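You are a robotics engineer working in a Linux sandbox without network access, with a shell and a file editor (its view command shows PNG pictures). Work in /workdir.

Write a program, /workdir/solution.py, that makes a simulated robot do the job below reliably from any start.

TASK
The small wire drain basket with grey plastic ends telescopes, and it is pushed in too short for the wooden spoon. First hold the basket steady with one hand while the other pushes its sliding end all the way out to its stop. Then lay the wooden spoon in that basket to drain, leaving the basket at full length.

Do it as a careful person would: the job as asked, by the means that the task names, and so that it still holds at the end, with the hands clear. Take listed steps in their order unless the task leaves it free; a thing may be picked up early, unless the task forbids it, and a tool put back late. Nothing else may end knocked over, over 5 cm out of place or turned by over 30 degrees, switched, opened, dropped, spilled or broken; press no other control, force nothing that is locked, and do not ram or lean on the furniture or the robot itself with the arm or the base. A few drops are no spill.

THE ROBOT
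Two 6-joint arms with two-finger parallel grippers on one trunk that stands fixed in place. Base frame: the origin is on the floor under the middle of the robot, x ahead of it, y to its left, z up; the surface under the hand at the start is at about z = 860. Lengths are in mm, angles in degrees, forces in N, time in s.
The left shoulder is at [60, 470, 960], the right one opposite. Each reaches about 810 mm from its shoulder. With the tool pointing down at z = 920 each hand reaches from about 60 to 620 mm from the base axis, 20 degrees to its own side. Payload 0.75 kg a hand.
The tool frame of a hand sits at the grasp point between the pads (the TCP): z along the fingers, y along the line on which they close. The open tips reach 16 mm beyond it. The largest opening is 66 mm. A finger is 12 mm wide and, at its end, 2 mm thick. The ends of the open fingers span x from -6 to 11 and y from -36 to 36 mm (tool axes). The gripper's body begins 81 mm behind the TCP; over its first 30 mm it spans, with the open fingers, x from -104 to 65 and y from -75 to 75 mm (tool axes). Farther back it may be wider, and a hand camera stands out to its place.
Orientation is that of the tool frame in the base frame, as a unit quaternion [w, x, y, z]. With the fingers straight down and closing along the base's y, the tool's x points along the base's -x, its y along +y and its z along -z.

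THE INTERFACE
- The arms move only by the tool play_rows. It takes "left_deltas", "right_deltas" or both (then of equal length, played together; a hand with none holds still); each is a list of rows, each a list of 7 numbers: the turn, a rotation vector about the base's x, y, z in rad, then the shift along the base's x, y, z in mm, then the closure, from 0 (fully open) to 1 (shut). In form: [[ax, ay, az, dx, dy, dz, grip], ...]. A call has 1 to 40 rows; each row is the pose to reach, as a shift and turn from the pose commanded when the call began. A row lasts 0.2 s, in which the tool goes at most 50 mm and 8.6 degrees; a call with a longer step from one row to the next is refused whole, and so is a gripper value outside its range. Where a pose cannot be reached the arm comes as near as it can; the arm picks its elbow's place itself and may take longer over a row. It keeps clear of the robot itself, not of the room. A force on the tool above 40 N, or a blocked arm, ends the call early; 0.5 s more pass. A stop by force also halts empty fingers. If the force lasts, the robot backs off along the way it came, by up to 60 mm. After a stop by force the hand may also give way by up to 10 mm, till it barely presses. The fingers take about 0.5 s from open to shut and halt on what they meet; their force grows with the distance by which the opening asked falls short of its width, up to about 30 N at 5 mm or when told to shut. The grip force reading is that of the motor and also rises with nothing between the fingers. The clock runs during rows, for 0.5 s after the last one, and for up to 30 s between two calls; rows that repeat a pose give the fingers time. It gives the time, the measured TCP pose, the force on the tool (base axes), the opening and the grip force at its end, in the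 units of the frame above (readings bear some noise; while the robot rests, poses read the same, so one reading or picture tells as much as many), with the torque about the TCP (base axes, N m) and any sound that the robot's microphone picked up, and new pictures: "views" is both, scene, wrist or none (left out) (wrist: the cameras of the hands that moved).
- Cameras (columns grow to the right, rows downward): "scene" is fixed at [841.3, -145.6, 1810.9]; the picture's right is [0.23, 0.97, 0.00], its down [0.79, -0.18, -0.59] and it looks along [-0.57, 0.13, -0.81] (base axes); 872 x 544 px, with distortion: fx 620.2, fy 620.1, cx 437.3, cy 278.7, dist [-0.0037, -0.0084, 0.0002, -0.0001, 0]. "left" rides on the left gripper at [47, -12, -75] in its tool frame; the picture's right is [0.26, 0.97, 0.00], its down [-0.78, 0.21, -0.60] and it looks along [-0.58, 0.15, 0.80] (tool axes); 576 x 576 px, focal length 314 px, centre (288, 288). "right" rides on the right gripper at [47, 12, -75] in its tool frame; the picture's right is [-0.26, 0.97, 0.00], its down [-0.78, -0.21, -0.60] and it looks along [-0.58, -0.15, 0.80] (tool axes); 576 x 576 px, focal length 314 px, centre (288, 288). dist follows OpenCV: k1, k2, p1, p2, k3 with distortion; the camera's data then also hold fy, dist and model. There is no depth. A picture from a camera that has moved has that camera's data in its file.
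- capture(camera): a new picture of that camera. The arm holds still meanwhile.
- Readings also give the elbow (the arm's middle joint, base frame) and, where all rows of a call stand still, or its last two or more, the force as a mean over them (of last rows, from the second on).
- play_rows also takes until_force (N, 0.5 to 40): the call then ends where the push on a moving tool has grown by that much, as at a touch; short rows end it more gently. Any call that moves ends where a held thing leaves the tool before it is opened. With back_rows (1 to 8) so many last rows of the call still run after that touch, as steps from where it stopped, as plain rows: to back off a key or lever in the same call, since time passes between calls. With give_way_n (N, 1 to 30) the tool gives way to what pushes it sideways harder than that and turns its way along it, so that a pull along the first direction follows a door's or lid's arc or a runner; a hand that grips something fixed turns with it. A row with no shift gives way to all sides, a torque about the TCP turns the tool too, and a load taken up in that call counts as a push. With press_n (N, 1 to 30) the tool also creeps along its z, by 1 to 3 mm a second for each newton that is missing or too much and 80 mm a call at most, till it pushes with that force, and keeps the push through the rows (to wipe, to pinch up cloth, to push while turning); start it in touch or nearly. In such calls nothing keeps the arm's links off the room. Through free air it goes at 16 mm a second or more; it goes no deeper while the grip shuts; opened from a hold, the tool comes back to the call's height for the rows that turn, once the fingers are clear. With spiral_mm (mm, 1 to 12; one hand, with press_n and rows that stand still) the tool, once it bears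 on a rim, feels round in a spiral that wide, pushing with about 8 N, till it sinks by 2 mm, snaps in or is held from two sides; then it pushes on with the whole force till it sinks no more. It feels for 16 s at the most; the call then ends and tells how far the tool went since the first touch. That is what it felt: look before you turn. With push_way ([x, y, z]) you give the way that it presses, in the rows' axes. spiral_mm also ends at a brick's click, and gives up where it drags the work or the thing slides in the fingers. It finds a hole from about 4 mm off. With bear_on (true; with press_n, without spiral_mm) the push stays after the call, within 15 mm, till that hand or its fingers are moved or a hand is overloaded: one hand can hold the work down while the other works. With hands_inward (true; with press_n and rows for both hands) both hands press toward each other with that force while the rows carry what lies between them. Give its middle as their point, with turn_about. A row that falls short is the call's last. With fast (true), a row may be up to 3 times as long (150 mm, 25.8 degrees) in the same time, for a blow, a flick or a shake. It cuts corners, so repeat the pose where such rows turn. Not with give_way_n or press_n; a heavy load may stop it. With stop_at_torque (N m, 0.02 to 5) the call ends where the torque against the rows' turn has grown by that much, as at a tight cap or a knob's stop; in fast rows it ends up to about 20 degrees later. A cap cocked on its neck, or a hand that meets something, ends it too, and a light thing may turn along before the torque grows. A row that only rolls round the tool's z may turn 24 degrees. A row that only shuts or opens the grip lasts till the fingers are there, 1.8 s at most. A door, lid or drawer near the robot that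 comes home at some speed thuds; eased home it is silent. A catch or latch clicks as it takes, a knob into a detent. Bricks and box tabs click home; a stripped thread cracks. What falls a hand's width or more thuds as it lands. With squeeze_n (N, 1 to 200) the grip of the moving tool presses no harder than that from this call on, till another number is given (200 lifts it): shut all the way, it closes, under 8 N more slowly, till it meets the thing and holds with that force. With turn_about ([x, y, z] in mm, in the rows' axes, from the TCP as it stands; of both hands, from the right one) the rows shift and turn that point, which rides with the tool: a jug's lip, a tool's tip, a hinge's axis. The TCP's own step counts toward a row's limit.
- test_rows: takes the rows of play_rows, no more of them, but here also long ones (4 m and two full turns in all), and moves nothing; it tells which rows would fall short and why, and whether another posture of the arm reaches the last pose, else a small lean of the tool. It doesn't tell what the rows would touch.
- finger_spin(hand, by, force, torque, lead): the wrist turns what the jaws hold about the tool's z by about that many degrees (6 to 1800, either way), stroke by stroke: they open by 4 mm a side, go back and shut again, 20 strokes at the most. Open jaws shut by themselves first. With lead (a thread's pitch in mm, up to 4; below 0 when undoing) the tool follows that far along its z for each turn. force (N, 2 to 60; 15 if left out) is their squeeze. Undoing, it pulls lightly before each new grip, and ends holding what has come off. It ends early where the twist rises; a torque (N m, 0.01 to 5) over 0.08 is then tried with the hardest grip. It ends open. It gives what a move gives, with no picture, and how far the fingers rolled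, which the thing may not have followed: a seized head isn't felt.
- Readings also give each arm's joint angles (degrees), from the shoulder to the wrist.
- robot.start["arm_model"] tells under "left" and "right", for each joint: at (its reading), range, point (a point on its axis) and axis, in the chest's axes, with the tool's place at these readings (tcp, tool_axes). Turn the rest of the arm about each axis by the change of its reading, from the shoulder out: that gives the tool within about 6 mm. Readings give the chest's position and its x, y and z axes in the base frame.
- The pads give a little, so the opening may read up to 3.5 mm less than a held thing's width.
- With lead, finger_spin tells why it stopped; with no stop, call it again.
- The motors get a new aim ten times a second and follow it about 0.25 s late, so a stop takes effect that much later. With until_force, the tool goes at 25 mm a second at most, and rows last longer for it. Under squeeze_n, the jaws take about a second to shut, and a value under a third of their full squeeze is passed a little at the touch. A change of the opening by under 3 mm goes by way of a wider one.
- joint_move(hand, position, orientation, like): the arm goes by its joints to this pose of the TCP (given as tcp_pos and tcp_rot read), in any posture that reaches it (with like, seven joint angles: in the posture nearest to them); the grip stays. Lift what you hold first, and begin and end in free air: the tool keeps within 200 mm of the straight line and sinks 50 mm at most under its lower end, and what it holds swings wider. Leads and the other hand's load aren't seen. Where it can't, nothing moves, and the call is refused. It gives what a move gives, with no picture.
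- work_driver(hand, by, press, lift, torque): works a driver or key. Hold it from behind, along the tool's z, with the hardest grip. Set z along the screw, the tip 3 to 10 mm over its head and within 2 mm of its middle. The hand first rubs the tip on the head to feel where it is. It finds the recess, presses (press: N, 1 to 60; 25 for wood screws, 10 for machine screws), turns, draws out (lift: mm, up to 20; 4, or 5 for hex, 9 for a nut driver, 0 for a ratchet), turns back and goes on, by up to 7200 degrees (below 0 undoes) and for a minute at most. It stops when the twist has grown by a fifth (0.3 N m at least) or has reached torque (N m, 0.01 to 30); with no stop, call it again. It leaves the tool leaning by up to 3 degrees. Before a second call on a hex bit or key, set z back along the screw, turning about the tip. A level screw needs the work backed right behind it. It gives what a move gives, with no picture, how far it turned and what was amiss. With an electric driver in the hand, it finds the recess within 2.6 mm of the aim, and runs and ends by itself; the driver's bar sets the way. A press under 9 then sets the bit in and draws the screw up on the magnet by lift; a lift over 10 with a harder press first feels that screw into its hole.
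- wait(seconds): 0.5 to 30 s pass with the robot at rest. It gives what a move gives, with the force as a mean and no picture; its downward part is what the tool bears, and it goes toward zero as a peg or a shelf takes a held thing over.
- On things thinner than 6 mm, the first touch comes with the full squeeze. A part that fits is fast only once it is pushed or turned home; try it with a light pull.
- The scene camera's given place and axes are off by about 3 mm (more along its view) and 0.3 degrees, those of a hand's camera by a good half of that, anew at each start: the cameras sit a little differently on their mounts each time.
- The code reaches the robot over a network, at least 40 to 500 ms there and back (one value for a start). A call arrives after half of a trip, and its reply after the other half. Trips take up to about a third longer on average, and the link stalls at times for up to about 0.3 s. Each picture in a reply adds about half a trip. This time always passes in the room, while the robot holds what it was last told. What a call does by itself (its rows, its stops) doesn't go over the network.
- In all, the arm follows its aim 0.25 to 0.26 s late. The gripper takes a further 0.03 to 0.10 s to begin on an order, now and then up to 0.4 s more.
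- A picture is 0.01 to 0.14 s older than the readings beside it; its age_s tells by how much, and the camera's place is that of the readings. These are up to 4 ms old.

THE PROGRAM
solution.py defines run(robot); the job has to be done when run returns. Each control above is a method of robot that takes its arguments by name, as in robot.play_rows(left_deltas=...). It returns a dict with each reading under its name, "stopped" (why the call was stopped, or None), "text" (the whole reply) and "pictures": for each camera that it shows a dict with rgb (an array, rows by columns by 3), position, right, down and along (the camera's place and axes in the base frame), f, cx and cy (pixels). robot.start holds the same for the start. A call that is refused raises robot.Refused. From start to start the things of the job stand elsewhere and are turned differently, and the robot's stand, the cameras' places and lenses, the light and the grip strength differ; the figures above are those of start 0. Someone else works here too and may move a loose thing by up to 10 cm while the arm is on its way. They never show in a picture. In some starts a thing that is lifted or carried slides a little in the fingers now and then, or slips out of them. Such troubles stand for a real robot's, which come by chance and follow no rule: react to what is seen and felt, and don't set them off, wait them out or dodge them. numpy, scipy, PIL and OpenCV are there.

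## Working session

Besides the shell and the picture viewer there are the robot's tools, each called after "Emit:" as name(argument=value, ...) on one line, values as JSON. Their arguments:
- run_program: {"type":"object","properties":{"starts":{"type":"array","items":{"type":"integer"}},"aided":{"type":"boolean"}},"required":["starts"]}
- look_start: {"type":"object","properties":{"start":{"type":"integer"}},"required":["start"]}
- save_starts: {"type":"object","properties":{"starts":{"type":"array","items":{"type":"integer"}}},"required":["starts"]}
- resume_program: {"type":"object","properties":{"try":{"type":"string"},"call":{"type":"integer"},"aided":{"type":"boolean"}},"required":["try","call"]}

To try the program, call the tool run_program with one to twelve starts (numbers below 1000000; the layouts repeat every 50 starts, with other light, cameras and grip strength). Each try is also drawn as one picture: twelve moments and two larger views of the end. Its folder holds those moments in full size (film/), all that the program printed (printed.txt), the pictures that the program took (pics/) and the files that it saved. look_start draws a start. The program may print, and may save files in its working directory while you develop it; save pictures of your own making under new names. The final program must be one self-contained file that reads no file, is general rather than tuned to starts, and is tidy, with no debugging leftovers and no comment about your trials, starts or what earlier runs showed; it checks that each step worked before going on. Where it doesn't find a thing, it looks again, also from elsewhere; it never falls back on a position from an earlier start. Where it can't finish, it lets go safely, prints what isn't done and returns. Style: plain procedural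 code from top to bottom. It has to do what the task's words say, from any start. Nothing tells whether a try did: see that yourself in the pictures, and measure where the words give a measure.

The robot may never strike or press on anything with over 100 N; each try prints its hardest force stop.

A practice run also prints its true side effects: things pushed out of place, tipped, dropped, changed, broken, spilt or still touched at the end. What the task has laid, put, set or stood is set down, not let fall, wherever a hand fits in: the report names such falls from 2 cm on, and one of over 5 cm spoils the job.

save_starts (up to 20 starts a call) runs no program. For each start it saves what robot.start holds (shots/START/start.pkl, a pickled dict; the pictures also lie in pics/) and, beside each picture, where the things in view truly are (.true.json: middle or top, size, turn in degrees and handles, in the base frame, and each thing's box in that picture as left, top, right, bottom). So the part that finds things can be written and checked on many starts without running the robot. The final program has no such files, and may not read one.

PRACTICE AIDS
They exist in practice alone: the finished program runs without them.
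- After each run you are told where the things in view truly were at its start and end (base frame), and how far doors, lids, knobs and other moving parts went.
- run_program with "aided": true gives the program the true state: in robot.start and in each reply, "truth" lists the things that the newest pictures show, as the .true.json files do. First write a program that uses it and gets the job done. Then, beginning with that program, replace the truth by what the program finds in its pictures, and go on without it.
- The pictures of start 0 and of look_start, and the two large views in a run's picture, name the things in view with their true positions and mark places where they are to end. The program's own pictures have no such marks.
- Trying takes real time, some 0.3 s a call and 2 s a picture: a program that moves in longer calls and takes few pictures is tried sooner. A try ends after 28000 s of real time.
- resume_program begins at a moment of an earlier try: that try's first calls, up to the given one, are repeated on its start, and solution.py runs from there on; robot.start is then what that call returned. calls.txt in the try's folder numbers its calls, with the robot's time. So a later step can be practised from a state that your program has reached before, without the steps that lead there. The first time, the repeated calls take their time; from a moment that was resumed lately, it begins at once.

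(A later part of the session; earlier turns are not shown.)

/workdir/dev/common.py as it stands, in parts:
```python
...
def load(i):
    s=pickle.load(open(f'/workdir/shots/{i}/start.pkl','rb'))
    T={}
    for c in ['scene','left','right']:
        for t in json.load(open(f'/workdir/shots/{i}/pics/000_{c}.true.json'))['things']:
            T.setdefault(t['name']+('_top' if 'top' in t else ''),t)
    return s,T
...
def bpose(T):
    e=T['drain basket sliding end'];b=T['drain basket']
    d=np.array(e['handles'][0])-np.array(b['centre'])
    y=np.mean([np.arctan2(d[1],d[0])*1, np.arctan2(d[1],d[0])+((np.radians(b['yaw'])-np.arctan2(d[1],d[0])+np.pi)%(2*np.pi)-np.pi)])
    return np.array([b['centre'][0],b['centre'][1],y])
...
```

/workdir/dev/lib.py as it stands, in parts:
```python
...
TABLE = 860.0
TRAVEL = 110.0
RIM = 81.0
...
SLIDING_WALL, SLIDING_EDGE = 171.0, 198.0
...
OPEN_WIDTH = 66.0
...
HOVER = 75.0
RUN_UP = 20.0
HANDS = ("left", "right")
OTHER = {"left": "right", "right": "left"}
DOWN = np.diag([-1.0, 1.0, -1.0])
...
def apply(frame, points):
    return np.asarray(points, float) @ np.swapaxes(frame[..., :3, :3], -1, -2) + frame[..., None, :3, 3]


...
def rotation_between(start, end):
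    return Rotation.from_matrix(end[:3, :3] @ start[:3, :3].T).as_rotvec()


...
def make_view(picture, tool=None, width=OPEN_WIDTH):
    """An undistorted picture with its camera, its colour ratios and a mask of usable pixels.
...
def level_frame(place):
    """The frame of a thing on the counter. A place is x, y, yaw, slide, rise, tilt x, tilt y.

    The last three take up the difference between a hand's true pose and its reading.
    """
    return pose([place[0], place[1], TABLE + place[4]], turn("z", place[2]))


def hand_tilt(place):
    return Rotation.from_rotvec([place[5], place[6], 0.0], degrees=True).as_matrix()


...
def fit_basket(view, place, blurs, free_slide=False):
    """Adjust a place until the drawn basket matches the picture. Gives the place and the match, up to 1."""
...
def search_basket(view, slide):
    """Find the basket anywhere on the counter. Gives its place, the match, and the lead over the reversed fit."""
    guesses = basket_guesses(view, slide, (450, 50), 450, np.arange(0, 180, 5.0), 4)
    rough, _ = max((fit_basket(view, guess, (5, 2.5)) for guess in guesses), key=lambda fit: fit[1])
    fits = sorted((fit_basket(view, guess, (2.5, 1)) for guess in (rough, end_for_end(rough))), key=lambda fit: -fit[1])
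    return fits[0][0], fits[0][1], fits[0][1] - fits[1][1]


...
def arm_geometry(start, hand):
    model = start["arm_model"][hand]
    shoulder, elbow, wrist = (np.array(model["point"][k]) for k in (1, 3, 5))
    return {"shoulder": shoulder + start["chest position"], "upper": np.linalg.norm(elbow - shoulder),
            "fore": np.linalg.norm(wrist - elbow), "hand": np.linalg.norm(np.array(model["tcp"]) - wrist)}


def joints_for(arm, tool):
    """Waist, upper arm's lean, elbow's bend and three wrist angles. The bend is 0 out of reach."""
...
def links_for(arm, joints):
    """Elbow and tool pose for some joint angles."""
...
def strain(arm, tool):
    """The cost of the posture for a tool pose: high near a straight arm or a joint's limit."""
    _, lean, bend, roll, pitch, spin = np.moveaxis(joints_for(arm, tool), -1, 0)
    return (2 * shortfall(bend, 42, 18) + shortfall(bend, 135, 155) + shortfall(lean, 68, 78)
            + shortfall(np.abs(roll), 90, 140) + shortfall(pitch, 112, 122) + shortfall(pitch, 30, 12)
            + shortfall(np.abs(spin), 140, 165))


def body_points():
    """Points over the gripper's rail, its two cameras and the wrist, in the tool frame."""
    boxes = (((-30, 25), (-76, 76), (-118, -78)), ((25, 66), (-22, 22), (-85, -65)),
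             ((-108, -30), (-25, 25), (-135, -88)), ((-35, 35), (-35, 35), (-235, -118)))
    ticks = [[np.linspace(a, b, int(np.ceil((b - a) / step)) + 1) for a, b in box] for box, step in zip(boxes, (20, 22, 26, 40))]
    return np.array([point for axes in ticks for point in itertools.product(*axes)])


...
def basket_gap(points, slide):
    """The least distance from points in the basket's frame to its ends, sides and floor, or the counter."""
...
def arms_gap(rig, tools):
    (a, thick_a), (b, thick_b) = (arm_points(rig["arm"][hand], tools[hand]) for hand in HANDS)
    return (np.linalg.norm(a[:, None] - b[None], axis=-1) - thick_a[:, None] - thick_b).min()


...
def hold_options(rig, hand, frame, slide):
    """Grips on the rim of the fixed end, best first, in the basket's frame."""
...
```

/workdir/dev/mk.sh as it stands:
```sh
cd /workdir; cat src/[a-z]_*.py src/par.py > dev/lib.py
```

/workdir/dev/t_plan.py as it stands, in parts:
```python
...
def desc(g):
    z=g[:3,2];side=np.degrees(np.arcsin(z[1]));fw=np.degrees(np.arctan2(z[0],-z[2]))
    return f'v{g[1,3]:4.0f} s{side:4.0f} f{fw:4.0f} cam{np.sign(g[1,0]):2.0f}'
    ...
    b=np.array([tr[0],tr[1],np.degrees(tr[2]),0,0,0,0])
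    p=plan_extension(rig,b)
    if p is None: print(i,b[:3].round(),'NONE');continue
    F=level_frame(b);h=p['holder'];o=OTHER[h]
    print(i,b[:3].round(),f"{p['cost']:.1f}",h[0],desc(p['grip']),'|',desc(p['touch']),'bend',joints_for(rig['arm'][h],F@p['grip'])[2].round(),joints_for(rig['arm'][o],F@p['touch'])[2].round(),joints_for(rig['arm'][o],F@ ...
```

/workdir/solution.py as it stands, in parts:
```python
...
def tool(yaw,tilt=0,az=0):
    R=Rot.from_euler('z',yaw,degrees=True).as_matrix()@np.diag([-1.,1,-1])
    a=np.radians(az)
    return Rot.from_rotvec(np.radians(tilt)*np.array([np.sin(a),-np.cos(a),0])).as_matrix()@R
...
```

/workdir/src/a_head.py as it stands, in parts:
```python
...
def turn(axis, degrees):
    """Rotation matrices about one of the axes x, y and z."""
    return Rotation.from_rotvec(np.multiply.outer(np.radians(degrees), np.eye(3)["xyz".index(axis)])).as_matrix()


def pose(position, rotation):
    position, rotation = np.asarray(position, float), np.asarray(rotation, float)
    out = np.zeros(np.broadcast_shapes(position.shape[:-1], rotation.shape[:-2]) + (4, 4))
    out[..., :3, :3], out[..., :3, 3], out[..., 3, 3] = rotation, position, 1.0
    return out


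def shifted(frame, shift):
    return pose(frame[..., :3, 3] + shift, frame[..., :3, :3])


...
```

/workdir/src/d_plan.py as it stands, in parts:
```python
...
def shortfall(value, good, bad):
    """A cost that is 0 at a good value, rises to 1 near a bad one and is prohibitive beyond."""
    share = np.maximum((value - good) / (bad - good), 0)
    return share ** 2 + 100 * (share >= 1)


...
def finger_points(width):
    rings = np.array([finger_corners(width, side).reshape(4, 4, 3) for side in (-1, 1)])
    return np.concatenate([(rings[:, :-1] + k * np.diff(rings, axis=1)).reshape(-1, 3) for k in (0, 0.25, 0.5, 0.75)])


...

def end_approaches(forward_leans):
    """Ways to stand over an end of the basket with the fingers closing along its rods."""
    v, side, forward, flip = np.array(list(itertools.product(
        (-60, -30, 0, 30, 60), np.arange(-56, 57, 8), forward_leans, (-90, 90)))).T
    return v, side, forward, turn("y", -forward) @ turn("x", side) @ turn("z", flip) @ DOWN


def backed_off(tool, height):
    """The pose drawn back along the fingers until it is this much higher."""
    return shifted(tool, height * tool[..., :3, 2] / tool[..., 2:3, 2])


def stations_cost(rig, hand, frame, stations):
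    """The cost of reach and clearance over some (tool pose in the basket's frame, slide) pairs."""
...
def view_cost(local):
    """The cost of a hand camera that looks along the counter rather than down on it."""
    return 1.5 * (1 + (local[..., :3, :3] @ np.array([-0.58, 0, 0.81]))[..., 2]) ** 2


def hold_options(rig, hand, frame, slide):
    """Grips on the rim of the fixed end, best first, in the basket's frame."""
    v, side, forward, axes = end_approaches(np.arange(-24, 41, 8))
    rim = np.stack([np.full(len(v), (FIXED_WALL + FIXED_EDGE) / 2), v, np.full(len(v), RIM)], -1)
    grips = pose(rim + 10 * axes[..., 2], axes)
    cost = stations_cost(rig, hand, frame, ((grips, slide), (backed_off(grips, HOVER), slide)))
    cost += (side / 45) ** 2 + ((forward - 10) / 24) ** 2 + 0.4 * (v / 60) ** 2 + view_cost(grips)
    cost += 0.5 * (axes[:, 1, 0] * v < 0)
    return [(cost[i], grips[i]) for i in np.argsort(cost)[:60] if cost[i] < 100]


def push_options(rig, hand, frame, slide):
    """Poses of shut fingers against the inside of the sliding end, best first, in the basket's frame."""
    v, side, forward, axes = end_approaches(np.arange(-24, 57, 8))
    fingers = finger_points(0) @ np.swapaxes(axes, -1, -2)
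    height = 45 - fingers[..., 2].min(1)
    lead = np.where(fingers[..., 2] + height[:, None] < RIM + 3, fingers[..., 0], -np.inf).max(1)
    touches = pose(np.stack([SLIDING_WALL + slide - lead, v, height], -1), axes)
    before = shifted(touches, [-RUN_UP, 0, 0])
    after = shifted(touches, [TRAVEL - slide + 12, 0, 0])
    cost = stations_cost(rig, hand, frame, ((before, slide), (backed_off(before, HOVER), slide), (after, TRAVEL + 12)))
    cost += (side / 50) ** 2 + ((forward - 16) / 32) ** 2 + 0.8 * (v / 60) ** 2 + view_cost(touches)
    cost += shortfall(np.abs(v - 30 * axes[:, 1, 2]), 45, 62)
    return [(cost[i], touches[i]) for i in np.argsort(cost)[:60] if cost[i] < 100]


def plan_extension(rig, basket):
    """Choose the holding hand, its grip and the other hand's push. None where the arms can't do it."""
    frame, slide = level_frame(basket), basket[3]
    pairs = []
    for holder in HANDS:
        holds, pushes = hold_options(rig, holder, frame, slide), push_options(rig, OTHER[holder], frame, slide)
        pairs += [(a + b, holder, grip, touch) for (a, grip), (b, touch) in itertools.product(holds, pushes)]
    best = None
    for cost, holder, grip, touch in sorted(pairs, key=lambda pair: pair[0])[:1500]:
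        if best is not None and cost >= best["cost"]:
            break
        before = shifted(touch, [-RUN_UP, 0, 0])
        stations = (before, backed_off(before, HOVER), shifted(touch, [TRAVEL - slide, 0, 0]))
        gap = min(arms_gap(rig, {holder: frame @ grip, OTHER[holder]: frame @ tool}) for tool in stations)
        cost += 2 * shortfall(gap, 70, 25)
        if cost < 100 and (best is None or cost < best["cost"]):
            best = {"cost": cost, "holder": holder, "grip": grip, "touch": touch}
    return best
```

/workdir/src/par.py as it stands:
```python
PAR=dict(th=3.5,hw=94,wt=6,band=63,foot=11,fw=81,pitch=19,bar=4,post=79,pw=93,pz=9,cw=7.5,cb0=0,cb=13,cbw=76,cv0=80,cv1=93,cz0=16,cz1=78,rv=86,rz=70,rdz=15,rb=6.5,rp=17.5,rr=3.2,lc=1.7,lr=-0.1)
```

```bash
cd /workdir; python3 - <<'E'
import sys; sys.path.insert(0,'dev')
from common import *
seen=set()
for i in range(40):
    s,T=load(i)
    for k,t in T.items():
        if k not in seen and k.split()[0] in('toaster','mug','rice','dishcloth'): seen.add(k);print(i,{a:b for a,b in t.items() if a!='box'})
    if 'toaster browning dial' in T:
        d=np.array(T['toaster browning dial']['centre']);lev=d+[-25,60,0];pose=bpose(T)
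        c,sn=np.cos(pose[2]),np.sin(pose[2]);r=lev[:2]-pose[:2]
        print(i,d[:2],'lever in basket frame',np.round([c*r[0]+sn*r[1],-sn*r[0]+c*r[1]]),end='\n' if i%2 else '   ')
E
```

```text
1 {'name': 'dishcloth', 'centre': [584.0, 630.0, 863.0], 'corners': [[531.0, 576.0, 861.0], [640.0, 574.0, 862.0], [641.0, 684.0, 863.0], [531.0, 686.0, 861.0]], 'top_z': 878.0}
1 {'name': 'toaster browning dial', 'centre': [652.0, -60.0, 898.0], 'handles': [[651.0, -60.0, 898.0]], 'moves': 'turns', 'axis': [1.0, 0.0, 0.0], 'pivot': [657.0, -60.0, 898.0], 'now': 100.0, 'shut_open': [0.0, 250.0]}
1 {'name': 'toaster cancel button', 'centre': [655.0, 0.0, 898.0], 'handles': [[654.0, 0.0, 898.0]], 'moves': 'slides', 'axis': [1.0, 0.0, 0.0], 'now': -0.0, 'shut_open': [0.0, 2.0]}
1 [652. -60.] lever in basket frame [ 78. 108.]
2 [ 601. -160.] lever in basket frame [ 150. -172.]   4 [602. -60.] lever in basket frame [163.  83.]   6 {'name': 'rice jar lid', 'centre': [735.0, 175.0, 1002.0], 'size': [96.0, 96.0, 36.0], 'yaw': 180.0, 'tilt': 0, 'foot_top_z': [984.0, 1020.0], 'handles': [[735.0, 175.0, 1015.0]]}
6 [602. -10.] lever in basket frame [ 44. -87.]   7 [ 651. -110.] lever in basket frame [  26. -131.]
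9 [ 602. -160.] lever in basket frame [-94. -90.]
10 [ 601. -110.] lever in basket frame [139. 177.]   13 [602. -60.] lever in basket frame [-22. -90.]
14 {'name': 'toaster lever', 'centre': [711.0, -80.0, 986.0], 'handles': [[592.0, -80.0, 1023.0]], 'moves': 'slides', 'axis': [0.0, 0.0, -1.0], 'now': -0.0, 'shut_open': [0.0, 76.0]}
14 {'name': 'mug', 'centre': [710.0, -225.0, 907.0], 'size': [116.0, 78.0, 95.0], 'yaw': 0.0, 'tilt': 0, 'foot_top_z': [860.0, 955.0], 'handles': [[764.0, -225.0, 915.0]]}
14 [ 601. -110.] lever in basket frame [ 97. 150.]   15 [ 652. -110.] lever in basket frame [-123.   97.]
16 [602. -60.] lever in basket frame [  34. -121.]   17 [602. -10.] lever in basket frame [-146.  157.]
18 [ 602. -110.] lever in basket frame [182. 124.]   19 [ 601. -160.] lever in basket frame [244. -79.]
21 [602. -10.] lever in basket frame [  -8. -118.]
23 [602. -60.] lever in basket frame [-68. 120.]
24 [602. -10.] lever in basket frame [257. -60.]   25 [602. -60.] lever in basket frame [ -19. -110.]
27 [ 602. -110.] lever in basket frame [  98. -184.]
28 [ 601. -110.] lever in basket frame [ 84. 112.]   30 [ 601. -110.] lever in basket frame [146. 105.]   31 [ 651. -110.] lever in basket frame [ 68. 225.]
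33 [602. -60.] lever in basket frame [228. 127.]
34 [602. -60.] lever in basket frame [144. 128.]   35 [652. -60.] lever in basket frame [117. 117.]
37 [ 601. -110.] lever in basket frame [-86. 168.]
38 [ 651. -110.] lever in basket frame [ 90. -93.]   39 [602. -60.] lever in basket frame [244. 139.]
```

```bash
cd /workdir; python3 - <<'E'
s=open('src/d_plan.py').read()
a=s.index('def end_approaches');b=s.index('def backed_off')
s=s[:a]+'''def end_approaches(forward_leans, spins):
    """Ways to stand over an end of the basket: offset across it, two leans and the tool's axes."""
    v, side, forward, spin = np.array(list(itertools.product(
        (-60, -30, 0, 30, 60), np.arange(-56, 57, 8), forward_leans, spins))).T
    return v, side, forward, turn("y", -forward) @ turn("x", side) @ turn("z", spin) @ DOWN


'''+s[b:]
s=s.replace("end_approaches(np.arange(-24, 41, 8))","end_approaches(np.arange(-32, 41, 8), (-90, 90))")
a=s.index('def push_options');b=s.index('def plan_extension')
s=s[:a]+'''def push_options(rig, hand, frame, slide):
    """Ways to set fingers against the inside of the sliding end, best first: cost, pose and opening.

    Shut fingers push where there is room. An open hand astride the rim pushes with its inner
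    finger where the end moves toward the arm, and two fingertips do it at the edge of the reach.
    """
    ways = ((0, (-90, 90), np.arange(-8, 57, 8), 45, 16, 0.0),
            (OPEN_WIDTH, (-90, 90), np.arange(-40, 17, 8), 45, 0, 0.4),
            (26, (0, 180), np.arange(24, 65, 8), 56, 30, 0.5))
    options = []
    for width, spins, leans, tip_height, liked, extra in ways:
        v, side, forward, axes = end_approaches(leans, spins)
        fingers = finger_points(width) @ np.swapaxes(axes, -1, -2)
        pushing = np.ones(fingers.shape[:2], bool)
        if width == OPEN_WIDTH:
            pushing = np.outer(axes[:, 0, 1], finger_points(width)[:, 1]) < 0
        height = tip_height - fingers[..., 2].min(1)
        pushing &= fingers[..., 2] + height[:, None] < RIM + 3
        lead = np.where(pushing, fingers[..., 0], -99).max(1)
        touches = pose(np.stack([SLIDING_WALL + slide - lead, v, height], -1), axes)
        before = shifted(touches, [-RUN_UP, 0, 0])
        after = shifted(touches, [TRAVEL - slide + 10, 0, 0])
        cost = stations_cost(rig, hand, frame, ((before, slide), (backed_off(before, HOVER), slide), (after, TRAVEL + 10)))
        cost += extra + (side / 50) ** 2 + ((forward - liked) / 32) ** 2 + 0.8 * (v / 60) ** 2 + view_cost(touches)
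        across = np.where(fingers[..., 2] + height[:, None] < RIM, np.abs(fingers[..., 1] + v[:, None]), 0).max(1)
        cost += shortfall(across, 55, 72) + 100 * (np.where(pushing, fingers[..., 2], 99).min(1) + height > RIM - 18)
        options += [(cost[i], touches[i], width) for i in np.flatnonzero(cost < 100)]
    return sorted(options, key=lambda option: option[0])[:60]


'''+s[b:]
s=s.replace("(a + b, holder, grip, touch) for (a, grip), (b, touch) in","(a + b, holder, grip, touch, width) for (a, grip), (b, touch, width) in").replace("for cost, holder, grip, touch in","for cost, holder, grip, touch, width in").replace('"touch": touch}','"touch": touch, "width": width}')
s=s.replace("stations = (before, backed_off(before, HOVER), shifted(touch, [TRAVEL - slide, 0, 0]))","stations = (before, backed_off(before, HOVER), shifted(touch, [TRAVEL - slide, 0, 0]))")
open('src/d_plan.py','w').write(s)
t=open('dev/t_plan.py').read().replace("desc(p['touch']),","desc(p['touch']),p['width'],").replace("    p=plan_extension(rig,b)\n","    p=plan_extension(rig,b)\n    if p and p['cost']<2.5: continue\n")
open('dev/t_plan.py','w').write(t)
E
sh dev/mk.sh; export OMP_NUM_THREADS=1; python3 dev/t_plan.py | tail -n +5
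```

```text
2 [421.  67.   2.] 5.7 r v -59 s   8 f  24 cam-1 | v   0 s -24 f  48 cam 0 26 bend 67.0 68.0 28.0 gap 77 over [-286, -109] 0.7
3 [ 439.  174. -175.] 4.7 l v   0 s   0 f -24 cam-1 | v  30 s -24 f   0 cam 1 66.0 bend 61.0 42.0 58.0 gap 90 over [24, -227] 0.5
5 [ 506.  232. -106.] NONE
8 [491. 225.  13.] 5.0 r v -53 s  48 f  24 cam 1 | v   0 s -16 f  48 cam-1 26 bend 37.0 76.0 41.0 gap 57 over [-182, -77] 0.5
15 [511.  55. 176.] 5.5 l v -57 s  16 f -32 cam-1 | v   0 s -32 f   8 cam-1 0 bend 39.0 51.0 69.0 gap 78 over [17, -169] 0.4
17 [ 389.  153. -162.] 4.1 l v   0 s   0 f -24 cam-1 | v   0 s -24 f   8 cam-1 66.0 bend 71.0 52.0 73.0 gap 94 over [24, -201] 0.6
19 [411.  96. -32.] 4.5 l v  -1 s  -8 f   8 cam-1 | v   0 s  48 f   0 cam 1 0 bend 93.0 52.0 32.0 gap 113 over [-122, -87] 0.4
22 [501. 263.  17.] 6.6 r v -53 s  48 f  40 cam 1 | v  30 s   0 f  48 cam-1 26 bend 27.0 74.0 39.0 gap 57 over [-170, -59] 0.4
24 [378. 223. -28.] 3.7 r v -52 s  56 f   8 cam 1 | v   0 s  -8 f  40 cam-1 0 bend 37.0 86.0 49.0 gap 95 over [-244, -29] 0.5
27 [453. 118.   8.] 4.3 r v -56 s  24 f  16 cam 1 | v   0 s -16 f  48 cam-1 26 bend 59.0 68.0 31.0 gap 62 over [-214, -114] 0.9
29 [494. 147.  20.] 4.2 r v -56 s  24 f  16 cam-1 | v   0 s -24 f  40 cam-1 26 bend 38.0 65.0 28.0 gap 85 over [-181, -99] 0.4
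37 [493. 120. 179.] 4.8 l v -29 s   8 f -24 cam-1 | v  30 s -16 f  -8 cam 1 66.0 bend 41.0 39.0 53.0 gap 92 over [25, -244] 0.5
```

```bash
cd /workdir; cat > dev/t_p5.py <<'E'
import sys,time; sys.path.insert(0,'dev')
from common import *
from lib import *
s,T=load(5);tr=bpose(T);rig={'arm':{h:arm_geometry(s,h) for h in HANDS}}
b=np.array([tr[0],tr[1],np.degrees(tr[2]),0,0,0,0]);F=level_frame(b)
for h in HANDS: print(h,len(hold_options(rig,h,F,0)),len(push_options(rig,h,F,0)))
for fw in (-8,-16,-24,-32):
  for side in (16,32,48):
    ax=turn('y',-fw)@turn('x',side)@turn('z',90)@DOWN
    t=pose([184,0,60],ax)
    print(fw,side,joints_for(rig['arm']['right'],F@t).round(),basket_gap(apply(t,body_points()),0).round())
E
python3 dev/t_p5.py
```

```text
left 60 60
right 0 0
-8 16 [ 57.  76.   0. -13.  91.  72.] 23.0
-8 32 [ 62.  78.   0. -30.  87.  78.] 0.0
-8 48 [ 66.  81.   0. -47.  84.  84.] 0.0
-16 16 [ 56.  76.   0. -11.  84.  74.] 22.0
-16 32 [ 61.  67.  22. -30.  70.  87.] 0.0
-16 48 [ 65.  68.  26. -49.  70. 100.] 0.0
-24 16 [55. 60. 33. -9. 60. 78.] 20.0
-24 32 [ 61.  59.  39. -32.  56.  96.] 0.0
-24 48 [ 65.  63.  39. -53.  60. 112.] 0.0
-32 16 [55. 54. 47. -8. 44. 79.] 19.0
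-32 32 [ 60.  54.  50. -36.  44. 105.] 0.0
-32 48 [ 65.  59.  47. -59.  53. 125.] 0.0
```

```bash
cd /workdir; python3 - <<'E'
s=open('src/d_plan.py').read()
s=s.replace("height = tip_height - fingers[..., 2].min(1)","height = tip_height - np.where(pushing, fingers[..., 2], 99).min(1)")
s=s.replace("cost += shortfall(across, 55, 72) + 100 * (np.where(pushing, fingers[..., 2], 99).min(1) + height > RIM - 18)","cost += shortfall(across, 55, 72) + shortfall(fingers[..., 2].min(1) + height, 30, 14)")
s=s.replace("np.arange(-40, 17, 8), 45, 0, 0.4)","np.arange(-32, 17, 8), 52, 0, 0.4)")
open('src/d_plan.py','w').write(s)
E
sh dev/mk.sh; export OMP_NUM_THREADS=1; python3 dev/t_plan.py | tail -n +5
cat > src/c_move.py <<'E'
# ---------------------------------------------------------------- moving

def tool_pose(rig, hand):
    reading = rig["reading"]
    w, x, y, z = reading[hand + "_tcp_rot"]
    return pose(reading[hand + "_tcp_pos"], Rotation.from_quat([x, y, z, w]).as_matrix())


def opening(rig, hand):
    return rig["reading"][hand + "_grip_width"]


def line(start, end, step):
    """Poses along a straight move, at most a step and 7 degrees apart."""
    shift, rotation = end[:3, 3] - start[:3, 3], rotation_between(start, end)
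    count = int(max(np.linalg.norm(shift) / step, np.degrees(np.linalg.norm(rotation)) / 7)) + 1
    shares = np.arange(1, count + 1)[:, None] / count
    return pose(start[:3, 3] + shares * shift, Rotation.from_rotvec(shares * rotation).as_matrix() @ start[:3, :3])


def play(rig, paths, **options):
    """Play a list of poses for one hand or both. Gives the reason of an early stop, or None.

    The rows are reckoned from the pose that is read, so each call also makes up for the sag.
    """
    origins = {hand: tool_pose(rig, hand) for hand in paths}
    for first in range(0, max(len(path) for path in paths.values()), 40):
        rows = {}
        for hand, path in paths.items():
            origin = path[first - 1] if first else origins[hand]
            rows[hand + "_deltas"] = [[*rotation_between(origin, tool).tolist(), *(tool - origin)[:3, 3].tolist(),
                                       rig["closure"][hand]] for tool in path[first:first + 40]]
        rig["reading"] = rig["robot"].play_rows(**rows, **options)
        if rig["reading"]["stopped"]:
            return rig["reading"]["stopped"]
    return None


def slide_to(rig, hand, goal, step=15.0, **options):
    return play(rig, {hand: line(tool_pose(rig, hand), goal, step)}, **options)


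def miss(rig, hand, goal):
    return np.linalg.norm((tool_pose(rig, hand) - goal)[:3, 3])


def settle_at(rig, hand, goal, within=3.0, step=15.0):
    """Move in a line and correct until the reading agrees. True where the hand got near the goal."""
    for _ in range(4):
        if slide_to(rig, hand, goal, step):
            return False
        if miss(rig, hand, goal) < within:
            break
    return miss(rig, hand, goal) < within + 8


def set_opening(rig, hand, width, **options):
    rig["closure"][hand] = float(np.clip(1 - width / OPEN_WIDTH, 0, 1))
    play(rig, {hand: [tool_pose(rig, hand)] * 3}, **options)


def joint_path(arm, waypoints):
    """Poses along straight moves of the joints through some waypoints."""
    path = []
    for start, end in zip(waypoints, waypoints[1:]):
        fine = links_for(arm, np.linspace(joints_for(arm, start), joints_for(arm, end), 41))[1]
        length = max(np.linalg.norm(np.diff(fine[:, :3, 3], axis=0), axis=1).max() / 32,
                     max(np.linalg.norm(rotation_between(a, b)) for a, b in zip(fine, fine[1:])) / np.radians(7.5))
        count = int(40 * length) + 2
        path.extend(links_for(arm, np.linspace(joints_for(arm, start), joints_for(arm, end), count))[1][1:])
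    return np.array(path)


def raised(arm, tool, height):
    """A pose at least this high, drawn toward the shoulder as far as the reach demands."""
    inward = np.r_[(arm["shoulder"] - tool[:3, 3])[:2], 0]
    inward /= np.linalg.norm(inward)
    tools = shifted(tool, np.outer(np.arange(0, 200, 10), inward) + [0, 0, max(height - tool[2, 3], 0)])
    return tools[np.argmin(strain(arm, tools) + 0.1 * np.arange(len(tools)))]


def parking_pose(rig, hand):
    return pose(rig["arm"][hand]["shoulder"] + [240, 0, 170], DOWN)


def route(rig, hand, goal, other=None):
    """A path through free air over the things on the counter, and its least gap to the other arm."""
    arm, start = rig["arm"][hand], tool_pose(rig, hand)
    other = tool_pose(rig, OTHER[hand]) if other is None else other
    lowest = min(TABLE + 135, start[2, 3] - 20, goal[2, 3] - 20)
    far = np.linalg.norm((goal - start)[:3, 3]) > 90 or np.linalg.norm(rotation_between(start, goal)) > 0.6
    options = [] if far else [[start, goal]]
    for height in (TABLE + 185, TABLE + 250):
        options.append([start, raised(arm, start, height), raised(arm, goal, height), goal])
    options.append([start, raised(arm, start, TABLE + 250), parking_pose(rig, hand), raised(arm, goal, TABLE + 250), goal])
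    best = None
    for waypoints in options:
        path = joint_path(arm, waypoints)
        gap = min(arms_gap(rig, {hand: tool, OTHER[hand]: other}) for tool in path[::-2])
        if path[:, 2, 3].min() >= lowest and (best is None or gap > best[1]):
            best = (path, gap)
        if best is not None and best[1] > 45:
            break
    return best or (path, gap)


def travel(rig, hand, goal):
    """Carry a hand through free air to a pose. True where it got there."""
    path, _ = route(rig, hand, goal)
    return play(rig, {hand: path}) is None and settle_at(rig, hand, goal, 5.0)


def look(rig, camera):
    picture = rig["robot"].capture(camera=camera)["pictures"][camera]
    if camera == "scene":
        return make_view(picture)
    return make_view(picture, tool_pose(rig, camera), opening(rig, camera))


E
cat > dev/hooks.py <<'E'


# ======== development hooks
import pickle as _pk, time as _tm
class _Spy:
    def __init__(s, r): s.r = r; s.start = r.start; s.Refused = r.Refused; s.n = 0; s.log = []; s.truth = {}; s.last = r.start; s.note(r.start)
    def note(s, o):
        for t in o.get('truth', []): s.truth[t['name'] + ('_top' if 'top' in t else '')] = t
    def __getattr__(s, k):
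        f = getattr(s.r, k)
        def g(**kw):
            s.n += 1
            try: o = f(**kw)
            except s.Refused as e:
                print(f'  [{s.n}] {k} REFUSED', e); raise
            s.note(o)
            if 'left_tcp_pos' in o:
                s.last = o
                for h in ('left', 'right'):
                    if h + '_deltas' in kw or kw.get('hand') == h:
                        d = kw.get(h + '_deltas')
                        print(f"  [{s.n}] t={o['time']} {h[0]} n={len(d) if d else k} d={np.round(d[-1][3:6]).astype(int) if d else ''} pos={o[h+'_tcp_pos']} F={np.round(o[h+'_force']).astype(int)} w={o[h+'_grip_width']}", {a: b for a, b in kw.items() if not a.endswith('deltas')} or '', o['stopped'] or '')
                extra = [l for l in o['text'].split('\n') if not l.startswith(('time', 'left_', 'right_', 'chest'))]
                if extra: print('      TEXT', ' / '.join(extra)[:300])
            for c, p in o.get('pictures', {}).items():
                s.log.append((s.n, c, {a: b for a, b in p.items()}, {a: b for a, b in s.last.items() if a.startswith(('left_', 'right_', 'time'))}, dict(s.truth)))
            return o
        return g
_run = run
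def run(robot):
    spy = _Spy(robot)
    try: _run(spy)
    finally:
        for e in spy.log: e[2]['rgb'] = cv2.imencode('.png', e[2]['rgb'])[1] if not _SLIM else None
        _pk.dump(spy.log, open('log.pkl', 'wb'))
_SLIM = False
E
cat > dev/exp1.py <<'E'
def truth_line(rig):
    t=rig['robot'].truth
    return t['drain basket']['centre'],t['drain basket']['yaw'],t['drain basket']['tilt'],t['drain basket sliding end']['now']
def target(place,local):
    t=level_frame(place)@local
    return pose(t[:3,3],hand_tilt(place)@t[:3,:3])
def run(robot):
    rig={"robot":robot,"reading":robot.start,"closure":{h:0.0 for h in HANDS},"arm":{h:arm_geometry(robot.start,h) for h in HANDS}}
    basket,m,lead=search_basket(make_view(robot.start['pictures']['scene']),0)
    print('basket',basket.round(1),m,lead,truth_line(rig))
    plan=plan_extension(rig,basket)
    H=plan['holder'];P=OTHER[H]
    print(H,plan['width'],plan['cost'])
    loc={H:plan['grip'],P:shifted(plan['touch'],[-RUN_UP,0,0])}
    seen={h:basket.copy() for h in HANDS}
    def see(h,free=False):
        v=look(rig,h);seen[h],m=fit_basket(v,seen[h],(10,5,2.5,1),free)
        print('see',h,seen[h].round(1),round(m,2),truth_line(rig));return m
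    for h in (H,P):
        travel(rig,h,target(seen[h],backed_off(loc[h],HOVER+40)));see(h)
        settle_at(rig,h,target(seen[h],backed_off(loc[h],HOVER)));see(h)
    h=H
    settle_at(rig,h,target(seen[h],backed_off(loc[h],HOVER)))
    settle_at(rig,h,target(seen[h],loc[h]),step=8);see(h)
    set_opening(rig,h,0,squeeze_n=20);see(h);see(P)
    h=P
    settle_at(rig,h,target(seen[h],backed_off(loc[h],HOVER)))
    set_opening(rig,h,plan['width'])
    settle_at(rig,h,target(seen[h],loc[h]),step=8);see(h)
    u=level_frame(seen[H])[:3,0];p0={h:tool_pose(rig,h) for h in HANDS}
    for k in range(8):
        slide_to(rig,P,shifted(tool_pose(rig,P),u*20),6)
        v=look(rig,'scene')
        F=level_frame(seen[H])[:3,:3]
        print('push',k,[((tool_pose(rig,h)-p0[h])[:3,3]@F).round(1) for h in (H,P)],[(np.array(rig['reading'][h+'_force'])@F).round(0) for h in (H,P)],opening(rig,H),truth_line(rig))
    seen[P][3]=110;see(P,True);seen[H][3]=110;see(H)
    slide_to(rig,P,shifted(tool_pose(rig,P),-u*25),6)
    slide_to(rig,P,backed_off(tool_pose(rig,P),HOVER),10);set_opening(rig,P,66);see(P,True)
    set_opening(rig,H,66);slide_to(rig,H,backed_off(tool_pose(rig,H),HOVER),10);see(H)
    for h in (P,H):travel(rig,h,parking_pose(rig,h))
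    b=basket.copy();b[3]=100
    print(fit_basket(look(rig,'scene'),b,(5,2.5,1),True),truth_line(rig))
E
sh dev/mk.sh; cat dev/lib.py dev/exp1.py dev/hooks.py > solution.py
```

```text
2 [421.  67.   2.] 5.7 r v -59 s   8 f  24 cam-1 | v   0 s -24 f  48 cam 0 26 bend 67.0 68.0 28.0 gap 77 over [-286, -109] 0.7
3 [ 439.  174. -175.] 4.7 l v   0 s   0 f -24 cam-1 | v   0 s -40 f   8 cam-1 66.0 bend 61.0 46.0 63.0 gap 96 over [24, -213] 0.5
5 [ 506.  232. -106.] 3.3 l v -59 s   8 f  -8 cam-1 | v   0 s  24 f -24 cam 1 66.0 bend 86.0 43.0 81.0 gap 158 over [10, -60] 0.3
8 [491. 225.  13.] 5.0 r v -53 s  48 f  24 cam 1 | v   0 s -16 f  48 cam-1 26 bend 37.0 76.0 41.0 gap 57 over [-182, -77] 0.5
15 [511.  55. 176.] 5.5 l v -57 s  16 f -32 cam-1 | v   0 s -32 f   8 cam-1 0 bend 39.0 51.0 69.0 gap 78 over [17, -169] 0.3
17 [ 389.  153. -162.] 4.1 l v   0 s   0 f -24 cam-1 | v   0 s -24 f   0 cam-1 66.0 bend 71.0 58.0 77.0 gap 110 over [24, -220] 0.5
19 [411.  96. -32.] 4.5 l v  -1 s  -8 f   8 cam-1 | v   0 s  48 f   0 cam 1 0 bend 93.0 52.0 32.0 gap 113 over [-122, -87] 0.4
22 [501. 263.  17.] 6.6 r v -53 s  48 f  40 cam 1 | v  30 s   0 f  48 cam-1 26 bend 27.0 74.0 39.0 gap 57 over [-170, -59] 0.3
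24 [378. 223. -28.] 3.7 r v -52 s  56 f   8 cam 1 | v   0 s  -8 f  40 cam-1 0 bend 37.0 86.0 49.0 gap 95 over [-244, -29] 0.4
27 [453. 118.   8.] 4.3 r v -56 s  24 f  16 cam 1 | v   0 s -16 f  48 cam-1 26 bend 59.0 68.0 31.0 gap 62 over [-214, -114] 1.1
29 [494. 147.  20.] 4.2 r v -56 s  24 f  16 cam-1 | v   0 s -24 f  40 cam-1 26 bend 38.0 65.0 28.0 gap 85 over [-181, -99] 0.5
37 [493. 120. 179.] 4.8 l v -29 s   8 f -24 cam-1 | v  30 s -24 f   0 cam 1 66.0 bend 41.0 47.0 61.0 gap 98 over [25, -226] 0.4
```

Emit:
run_program(starts=[6], aided=true)

```text
start 6: the program ran to its end; ended at 99 s after 61 calls; force stops 0; side effects: none; picture: runs/004_start6/film.png
truly, at the start (base frame, mm): drain basket middle [488.0, 10.0, 900.0], turned 87.0 degrees; drain basket sliding end middle [493.0, 109.0, 894.0], slid to -0.0 (shut 0.0, open 110.0); wooden spoon middle [276.0, -64.0, 869.0], turned -90.0 degrees; drain basket top [490.0, 52.0, 871.0], turned 87.0 degrees; toaster browning dial middle [602.0, -10.0, 898.0], turned to 100.0 degrees (shut 0.0, open 250.0); slice of bread middle [580.0, 516.0, 873.0]; bread plate middle [580.0, 515.0, 870.0], turned 180.0 degrees; rice jar lid middle [735.0, 175.0, 1002.0], turned 180.0 degrees
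truly, at the end (base frame, mm): drain basket middle [485.0, 15.0, 900.0], turned 86.0 degrees; drain basket sliding end middle [498.0, 223.0, 894.0], slid to 110.0 (shut 0.0, open 110.0); wooden spoon middle [276.0, -64.0, 869.0], turned -90.0 degrees; drain basket top [487.0, 57.0, 871.0], turned 86.0 degrees; small plate middle [547.0, -350.0, 876.0], turned -160.0 degrees; slice of bread middle [580.0, 516.0, 873.0]; small plate middle [548.0, -350.0, 870.0], turned 180.0 degrees; bread plate middle [580.0, 515.0, 870.0], turned 180.0 degrees; dishcloth middle [534.0, 681.0, 863.0]
truly, parts that move: drain basket sliding end slides from 0 (shut) to 110 (open) mm: -0 at the start, -0 to 110 on the way, 110 at the end; toaster browning dial turns from 0 (shut) to 250 (open) degrees: 100 at the start, 100 to 100 on the way, 100 at the end; toaster lever slides from 0 (shut) to 76 (open) mm: -0 at the start, -0 to -0 on the way, -0 at the end; tea drawer slides from 0 (shut) to 420 (open) mm: 0 at the start, 0 to 0 on the way, 0 at the end; toaster cancel button slides from 0 (shut) to 2 (open) mm: -0 at the start, -0 to -0 on the way, -0 at the end
4., -3.,  5.]), array([-16., -18.,  -4.])] 30.2 ([487.0, 12.0, 901.0], 86.0, 0, 110.0)
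  [46] t=65.0 l n=4 d=[ 2 20  0] pos=[498.2, 285.2, 903.7] F=[ 14 -24  -5] w=0.0  
      TEXT left joints allow a turn about the tool's z of: [30.0, -310.0]
push 7 [array([11.5, 10.6,  0.2]), array([140.1,   5.4, -20.7])] [array([9., 1., 2.]), array([-23., -16.,  -5.])] 30.6 ([481.0, 21.0, 901.0], 86.0, 0, 110.0)
see left [560.   47.4  77.8  67.8  -4.2   1.9 -10.3] 0.42 ([481.0, 21.0, 901.0], 86.0, 0, 110.0)
see right [4.913e+02 1.970e+01 8.580e+01 1.100e+02 6.000e-01 3.000e-01 2.700e+00] 0.72 ([481.0, 22.0, 901.0], 86.0, 0, 110.0)
  [50] t=70.7 l n=5 d=[ -2 -25   0] pos=[502.1, 280.6, 917.2] F=[-12   6  -3] w=0.0  
      TEXT left joints allow a turn about the tool's z of: [30.0, -310.0]
  [51] t=73.2 l n=9 d=[-23 -19  75] pos=[481.4, 262.8, 977.2] F=[  1   2 -10] w=0.0  
      TEXT left joints allow a turn about the tool's z of: [30.0, -310.0]
  [52] t=74.9 l n=3 d=[0 0 0] pos=[481.6, 262.3, 978.6] F=[ 2  0 -8] w=66.2  
      TEXT left joints allow a turn about the tool's z of: [30.0, -310.0]
see left [ 5.738e+02  3.370e+01  8.860e+01  8.520e+01  9.000e-01 -2.000e-01
  2.500e+00] 0.33 ([485.0, 15.0, 900.0], 86.0, 0, 110.0)
  [54] t=79.7 r n=3 d=[0 0 0] pos=[483.6, -84.0, 925.1] F=[6 5 2] w=65.8  
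      TEXT right joints allow a turn about the tool's z of: [310.0, -40.0]
  [55] t=82.0 r n=8 d=[-12 -21  75] pos=[474.0, -108.8, 974.7] F=[-3 -1 -9] w=65.8  
      TEXT right joints allow a turn about the tool's z of: [310.0, -30.0]
see right [ 4.925e+02  1.480e+01  8.420e+01  1.100e+02 -1.800e+00 -2.000e-01
  7.000e-01] 0.79 ([485.0, 15.0, 900.0], 86.0, 0, 110.0)
  [57] t=89.9 l n=29 d=[-182  209  148] pos=[305.6, 469.5, 1144.7] F=[12 -1  7] w=66.2  
      TEXT left joints allow a turn about the tool's z of: [170.0, -170.0]
  [58] t=91.0 l n=2 d=[ -6   1 -14] pos=[298.5, 469.9, 1130.5] F=[13 -2  8] w=66.2  
      TEXT left joints allow a turn about the tool's z of: [170.0, -170.0]
  [59] t=97.3 r n=28 d=[-175 -361  151] pos=[307.4, -470.0, 1151.1] F=[13  2  9] w=65.8  
      TEXT right joints allow a turn about the tool's z of: [170.0, -170.0]
  [60] t=98.3 r n=2 d=[ -8   0 -21] pos=[296.5, -470.3, 1131.4] F=[12  2 11] w=65.8  
      TEXT right joints allow a turn about the tool's z of: [170.0, -170.0]
(array([479.98329643,  13.99466562,  86.72827275, 109.33181179,
         0.        ,   0.        ,   0.        ]), 0.7206843495368958) ([485.0, 15.0, 900.0], 86.0, 0, 110.0)
```

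```bash
cd /workdir; grep -v TEXT runs/004_start6/printed.txt | sed 's/array//g; s/\.0,/,/g' | cut -c1-170 | head -64; sed -i "s/'right_', 'chest'))\]/'right_', 'chest')) and 'joints allow' not in l]/; s/^import pickle as _pk, time as _tm/import pickle as _pk, time as _tm\nnp.set_printoptions(suppress=True, linewidth=200)\n_F = open('debug.txt', 'w')\n_print = print\ndef print(*a, **k): _print(*a, file=_F, flush=True, **k)/" dev/hooks.py
```

```text
basket [483.1   9.1  87.2   0.    0.    0.    0. ] 0.7577561736106873 0.09987396001815796 ([488, 10, 900.0], 87, 0, -0.0)
right 0 0.267734171253911
  [1] t=9.3 r n=27 d=[175 -74 -79] pos=[459.9, -125.1, 1054.7] F=[4 4 7] w=66.1  
  [2] t=10.2 r n=1 d=[ 1  2 -8] pos=[462.5, -123.1, 1034.6] F=[14 12  7] w=66.1  
  [3] t=11.1 r n=1 d=[-1  0 12] pos=[461.6, -122, 1034.4] F=[ 7  6 -4] w=66.1  
  [4] t=12.0 r n=1 d=[ 0 -1 12] pos=[461.6, -124.4, 1043.8] F=[ 0 -2 -9] w=66.1  
see right [ 4.961e+02  8.400e+00  8.460e+01  0.000e+00 -3.800e+00  2.000e-01
  4.000e-01] 0.88 ([488, 10, 900.0], 87, 0, -0.0)
  [6] t=14.6 r n=4 d=[ 14  12 -41] pos=[473.8, -114, 1029.7] F=[4 3 8] w=66.1  
  [7] t=15.7 r n=2 d=[  1   2 -27] pos=[475.2, -111.8, 1002.1] F=[5 3 8] w=66.1  
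see right [ 4.96e+02  9.10e+00  8.47e+01  0.00e+00 -3.50e+00  3.00e-01  8.00e-01] 0.85 ([488, 10, 900.0], 87, 0, -0.0)
  [9] t=22.7 l n=27 d=[ 115 -173  -91] pos=[451.9, 119.4, 1035.9] F=[-18  21 -10] w=65.9  
  [10] t=23.5 l n=1 d=[ 2 -1  1] pos=[456, 116.9, 1027.1] F=[ 15 -18   8] w=65.9  
  [11] t=24.4 l n=1 d=[-2  2 10] pos=[455.3, 117.7, 1027.7] F=[ 20 -23   6] w=65.9  
  [12] t=25.3 l n=1 d=[-1  1 10] pos=[454.2, 118.5, 1034.9] F=[ 10 -11  -1] w=65.9  
see left [490.3   4.6  89.4   0.    3.   -0.7  -1.2] 0.79 ([488, 10, 900.0], 87, 0, -0.0)
  [14] t=27.6 l n=3 d=[ 15   6 -35] pos=[466.2, 122.8, 1002.9] F=[ 20 -24   7] w=65.9  
  [15] t=28.5 l n=1 d=[ 3  1 -3] pos=[468.5, 124.8, 1006.5] F=[-2  2 -5] w=65.9  
  [16] t=29.4 l n=1 d=[ 1 -1 -6] pos=[468.8, 125.1, 1006.7] F=[-12  14  -8] w=65.9  
  [17] t=30.4 l n=1 d=[ 0 -1 -7] pos=[469.3, 125.1, 1007.2] F=[-14  15  -6] w=65.9  
see left [488.7   5.   89.3   0.    1.4  -1.   -1.8] 0.77 ([488, 10, 900.0], 87, 0, -0.0)
  [19] t=32.2 r n=1 d=[1 0 5] pos=[473.8, -111.6, 999.9] F=[-18 -14  -8] w=66.1  
  [20] t=33.1 r n=1 d=[1 0 3] pos=[474.8, -111.1, 1004.5] F=[-18 -15  -9] w=66.1  
  [21] t=35.9 r n=11 d=[ 13  20 -77] pos=[491.1, -92.2, 933.4] F=[5 4 8] w=66.1  
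  [22] t=36.8 r n=1 d=[-3  1 -5] pos=[488.8, -90.4, 926.8] F=[0 0 4] w=66.1  
see right [ 4.933e+02  1.050e+01  8.480e+01  0.000e+00 -1.900e+00 -2.000e-01
  2.000e-01] 0.73 ([488, 10, 900.0], 87, 0, -0.0)
  [24] t=41.0 r n=3 d=[0 0 0] pos=[487.7, -90, 925.9] F=[-5 -3  4] w=30.2 {'squeeze_n': 20} 
see right [ 4.936e+02  9.200e+00  8.530e+01  0.000e+00 -1.400e+00 -1.000e-01
  8.000e-01] 0.75 ([488, 9, 900.0], 87, 0, 0.0)
see left [490.1   4.4  89.2   0.    1.6  -1.2  -1.2] 0.77 ([488, 9, 900.0], 87, 0, -0.0)
  [27] t=44.6 l n=1 d=[ 0 -1 -7] pos=[469.8, 124.3, 1001.3] F=[-8  9  0] w=65.9  
  [28] t=46.2 l n=3 d=[0 0 0] pos=[469.4, 123.8, 998.7] F=[ 5 -6  7] w=0.0  
  [29] t=49.1 l n=11 d=[ 23  21 -75] pos=[490.8, 145, 928.3] F=[ 3 -4  5] w=0.0  
  [30] t=50.0 l n=1 d=[ 1  0 -4] pos=[492, 145.1, 924.4] F=[ 2 -3  5] w=0.0  
see left [ 4.908e+02  2.000e+00  8.950e+01  0.000e+00  1.900e+00 -1.000e-01
 -1.400e+00] 0.65 ([488, 9, 900.0], 87, 0, -0.0)
  [32] t=52.8 l n=4 d=[ 2 20  0] pos=[491.8, 164, 901.2] F=[ 10 -13  -5] w=0.0  
push 0 [([0.1, 0.1, 0. ]), ([ 18.8,   1.8, -23.2])] [([-1.,  2.,  4.]), ([-12., -11.,  -5.])] 30.2 ([488, 9, 900.0], 87, 0, 0.1)
  [34] t=54.5 l n=4 d=[ 2 20  0] pos=[490.7, 179.2, 901.5] F=[ 16 -21  -1] w=0.0  
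push 1 [([2. , 1.8, 0.1]), ([ 33.9,   4.1, -22.9])] [([ 5., -6.,  7.]), ([-20., -18.,  -1.])] 30.2 ([486, 11, 900.0], 87, 0, 13.5)
  [36] t=56.2 l n=4 d=[ 2 20  0] pos=[492.3, 199.4, 901.5] F=[ 18 -20  -4] w=0.0  
push 2 [([2.3, 1.8, 0. ]), ([ 54.1,   4.2, -22.9])] [([ 4., -4.,  8.]), ([-19., -19.,  -4.])] 30.2 ([487, 11, 900.0], 87, 0, 33.5)
  [38] t=57.9 l n=4 d=[ 2 20  0] pos=[494.2, 218.8, 901.4] F=[ 17 -19  -4] w=0.0  
push 3 [([2.5, 1.9, 0. ]), ([ 73.6,   3.9, -23. ])] [([ 5., -4.,  6.]), ([-17., -18.,  -4.])] 30.2 ([487, 11, 900.0], 87, 0, 52.7)
  [40] t=59.6 l n=4 d=[ 2 20  0] pos=[495.8, 239.4, 901.3] F=[ 17 -18  -4] w=0.0  
push 4 [([2.6, 1.9, 0. ]), ([ 94.3,   4. , -23.1])] [([ 5., -3.,  6.]), ([-16., -18.,  -4.])] 30.2 ([487, 12, 900.0], 87, 0, 73.2)
  [42] t=61.4 l n=4 d=[ 2 20  0] pos=[497.9, 259.1, 901.8] F=[ 16 -16  -3] w=0.0  
push 5 [([2.7, 1.9, 0. ]), ([114.1,   3.5, -22.6])] [([ 4., -3.,  6.]), ([-15., -18.,  -3.])] 30.2 ([487, 12, 901.0], 87, 0, 92.9)
  [44] t=63.3 l n=4 d=[ 2 20  0] pos=[500.2, 276.6, 902.3] F=[ 16 -17  -4] w=0.0  
push 6 [([2.9, 2.1, 0. ]), ([131.7,   2.7, -22.1])] [([ 4., -3.,  5.]), ([-16., -18.,  -4.])] 30.2 ([487, 12, 901.0], 86, 0, 110.0)
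  [46] t=65.0 l n=4 d=[ 2 20  0] pos=[498.2, 285.2, 903.7] F=[ 14 -24  -5] w=0.0  
push 7 [([11.5, 10.6,  0.2]), ([140.1,   5.4, -20.7])] [([9., 1., 2.]), ([-23., -16.,  -5.])] 30.6 ([481, 21, 901.0], 86, 0, 110.0)
see left [560.   47.4  77.8  67.8  -4.2   1.9 -10.3] 0.42 ([481, 21, 901.0], 86, 0, 110.0)
see right [4.913e+02 1.970e+01 8.580e+01 1.100e+02 6.000e-01 3.000e-01 2.700e+00] 0.72 ([481, 22, 901.0], 86, 0, 110.0)
  [50] t=70.7 l n=5 d=[ -2 -25   0] pos=[502.1, 280.6, 917.2] F=[-12   6  -3] w=0.0  
  [51] t=73.2 l n=9 d=[-23 -19  75] pos=[481.4, 262.8, 977.2] F=[  1   2 -10] w=0.0  
  [52] t=74.9 l n=3 d=[0 0 0] pos=[481.6, 262.3, 978.6] F=[ 2  0 -8] w=66.2  
see left [ 5.738e+02  3.370e+01  8.860e+01  8.520e+01  9.000e-01 -2.000e-01
  2.500e+00] 0.33 ([485, 15, 900.0], 86, 0, 110.0)
  [54] t=79.7 r n=3 d=[0 0 0] pos=[483.6, -84, 925.1] F=[6 5 2] w=65.8  
  [55] t=82.0 r n=8 d=[-12 -21  75] pos=[474, -108.8, 974.7] F=[-3 -1 -9] w=65.8  
see right [ 4.925e+02  1.480e+01  8.420e+01  1.100e+02 -1.800e+00 -2.000e-01
  7.000e-01] 0.79 ([485, 15, 900.0], 86, 0, 110.0)
```

```bash
cd /workdir; cat > dev/exp2.py <<'E'
def run(robot):
    rig={"robot":robot,"reading":robot.start,"closure":{h:0.0 for h in HANDS},"arm":{h:arm_geometry(robot.start,h) for h in HANDS}}
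    rng=np.random.default_rng(1);D=[]
    for h in HANDS:
        arm=rig['arm'][h];sg=1 if h=='right' else -1
        for base in ([0,10,70,0,100,0],[sg*25,45,45,10,60,40],[sg*35,55,28,-20,45,-60]):
            q=np.array(base,float);c=links_for(arm,q)[1]
            x,y,z,w=Rotation.from_matrix(c[:3,:3]).as_quat()
            if h=='left' and base[0]==0: pass
            try: rig['reading']=robot.joint_move(hand=h,position=c[:3,3].tolist(),orientation=[w,x,y,z])
            except robot.Refused: continue
            D.append((h,q.copy(),joints_for(arm,tool_pose(rig,h)),rig['reading'][h+'_force'],rig['reading'][h+'_wrist_torque'],1))
            for k in range(14):
                dq=rng.choice([-1,1],6)*rng.choice([0.5,1.5,4],6)
                qn=np.clip(q+dq,np.array(base)-[6,8,6,8,8,8],np.array(base)+[6,2,6,8,8,8])
                n=links_for(arm,qn)[1]
                rows=[[*rotation_between(c,t).tolist(),*(t-c)[:3,3].tolist(),0] for t in joint_path(arm,[c,n])]
                rig['reading']=robot.play_rows(**{h+'_deltas':rows});c=n;q=qn
                D.append((h,q.copy(),joints_for(arm,tool_pose(rig,h)),rig['reading'][h+'_force'],rig['reading'][h+'_wrist_torque'],0))
        travel(rig,h,parking_pose(rig,h))
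    _pk.dump(D,open('D.pkl','wb'))
E
cat dev/lib.py dev/exp2.py dev/hooks.py > solution.py; python3 - <<'E'
import sys; sys.path.insert(0,'dev')
from common import *
from lib import *
s,T=load(11);arm=arm_geometry(s,'right')
for base in ([0,10,70,0,100,0],[25,45,45,10,60,40],[35,55,28,-20,45,-60],[35,57,34,-20,53,-60]): print(links_for(arm,np.array(base,float))[1][:3,3].round())
E
```

```text
[ 409. -470. 1114.]
[ 606. -182. 1006.]
[ 665. -105. 1058.]
[ 644. -128.  969.]
```

```bash
cd /workdir; sed -i 's/\[sg\*25,45,45,10,60,40\],\[sg\*35,55,28,-20,45,-60\]/[sg*55,35,50,10,65,40],[sg*62,50,28,-20,45,-60]/' dev/exp2.py; cat dev/lib.py dev/exp2.py dev/hooks.py > solution.py; python3 - <<'E'
import sys; sys.path.insert(0,'dev')
from common import *
from lib import *
s,T=load(11);arm=arm_geometry(s,'right')
for base in ([0,18,76,0,108,0],[55,37,56,10,73,40],[56,52,34,-20,53,-60]): print(links_for(arm,np.array(base,float))[1][:3,3].round())
E
```

```text
[ 379. -470. 1045.]
[338. -15. 998.]
[ 480.   55. 1028.]
```

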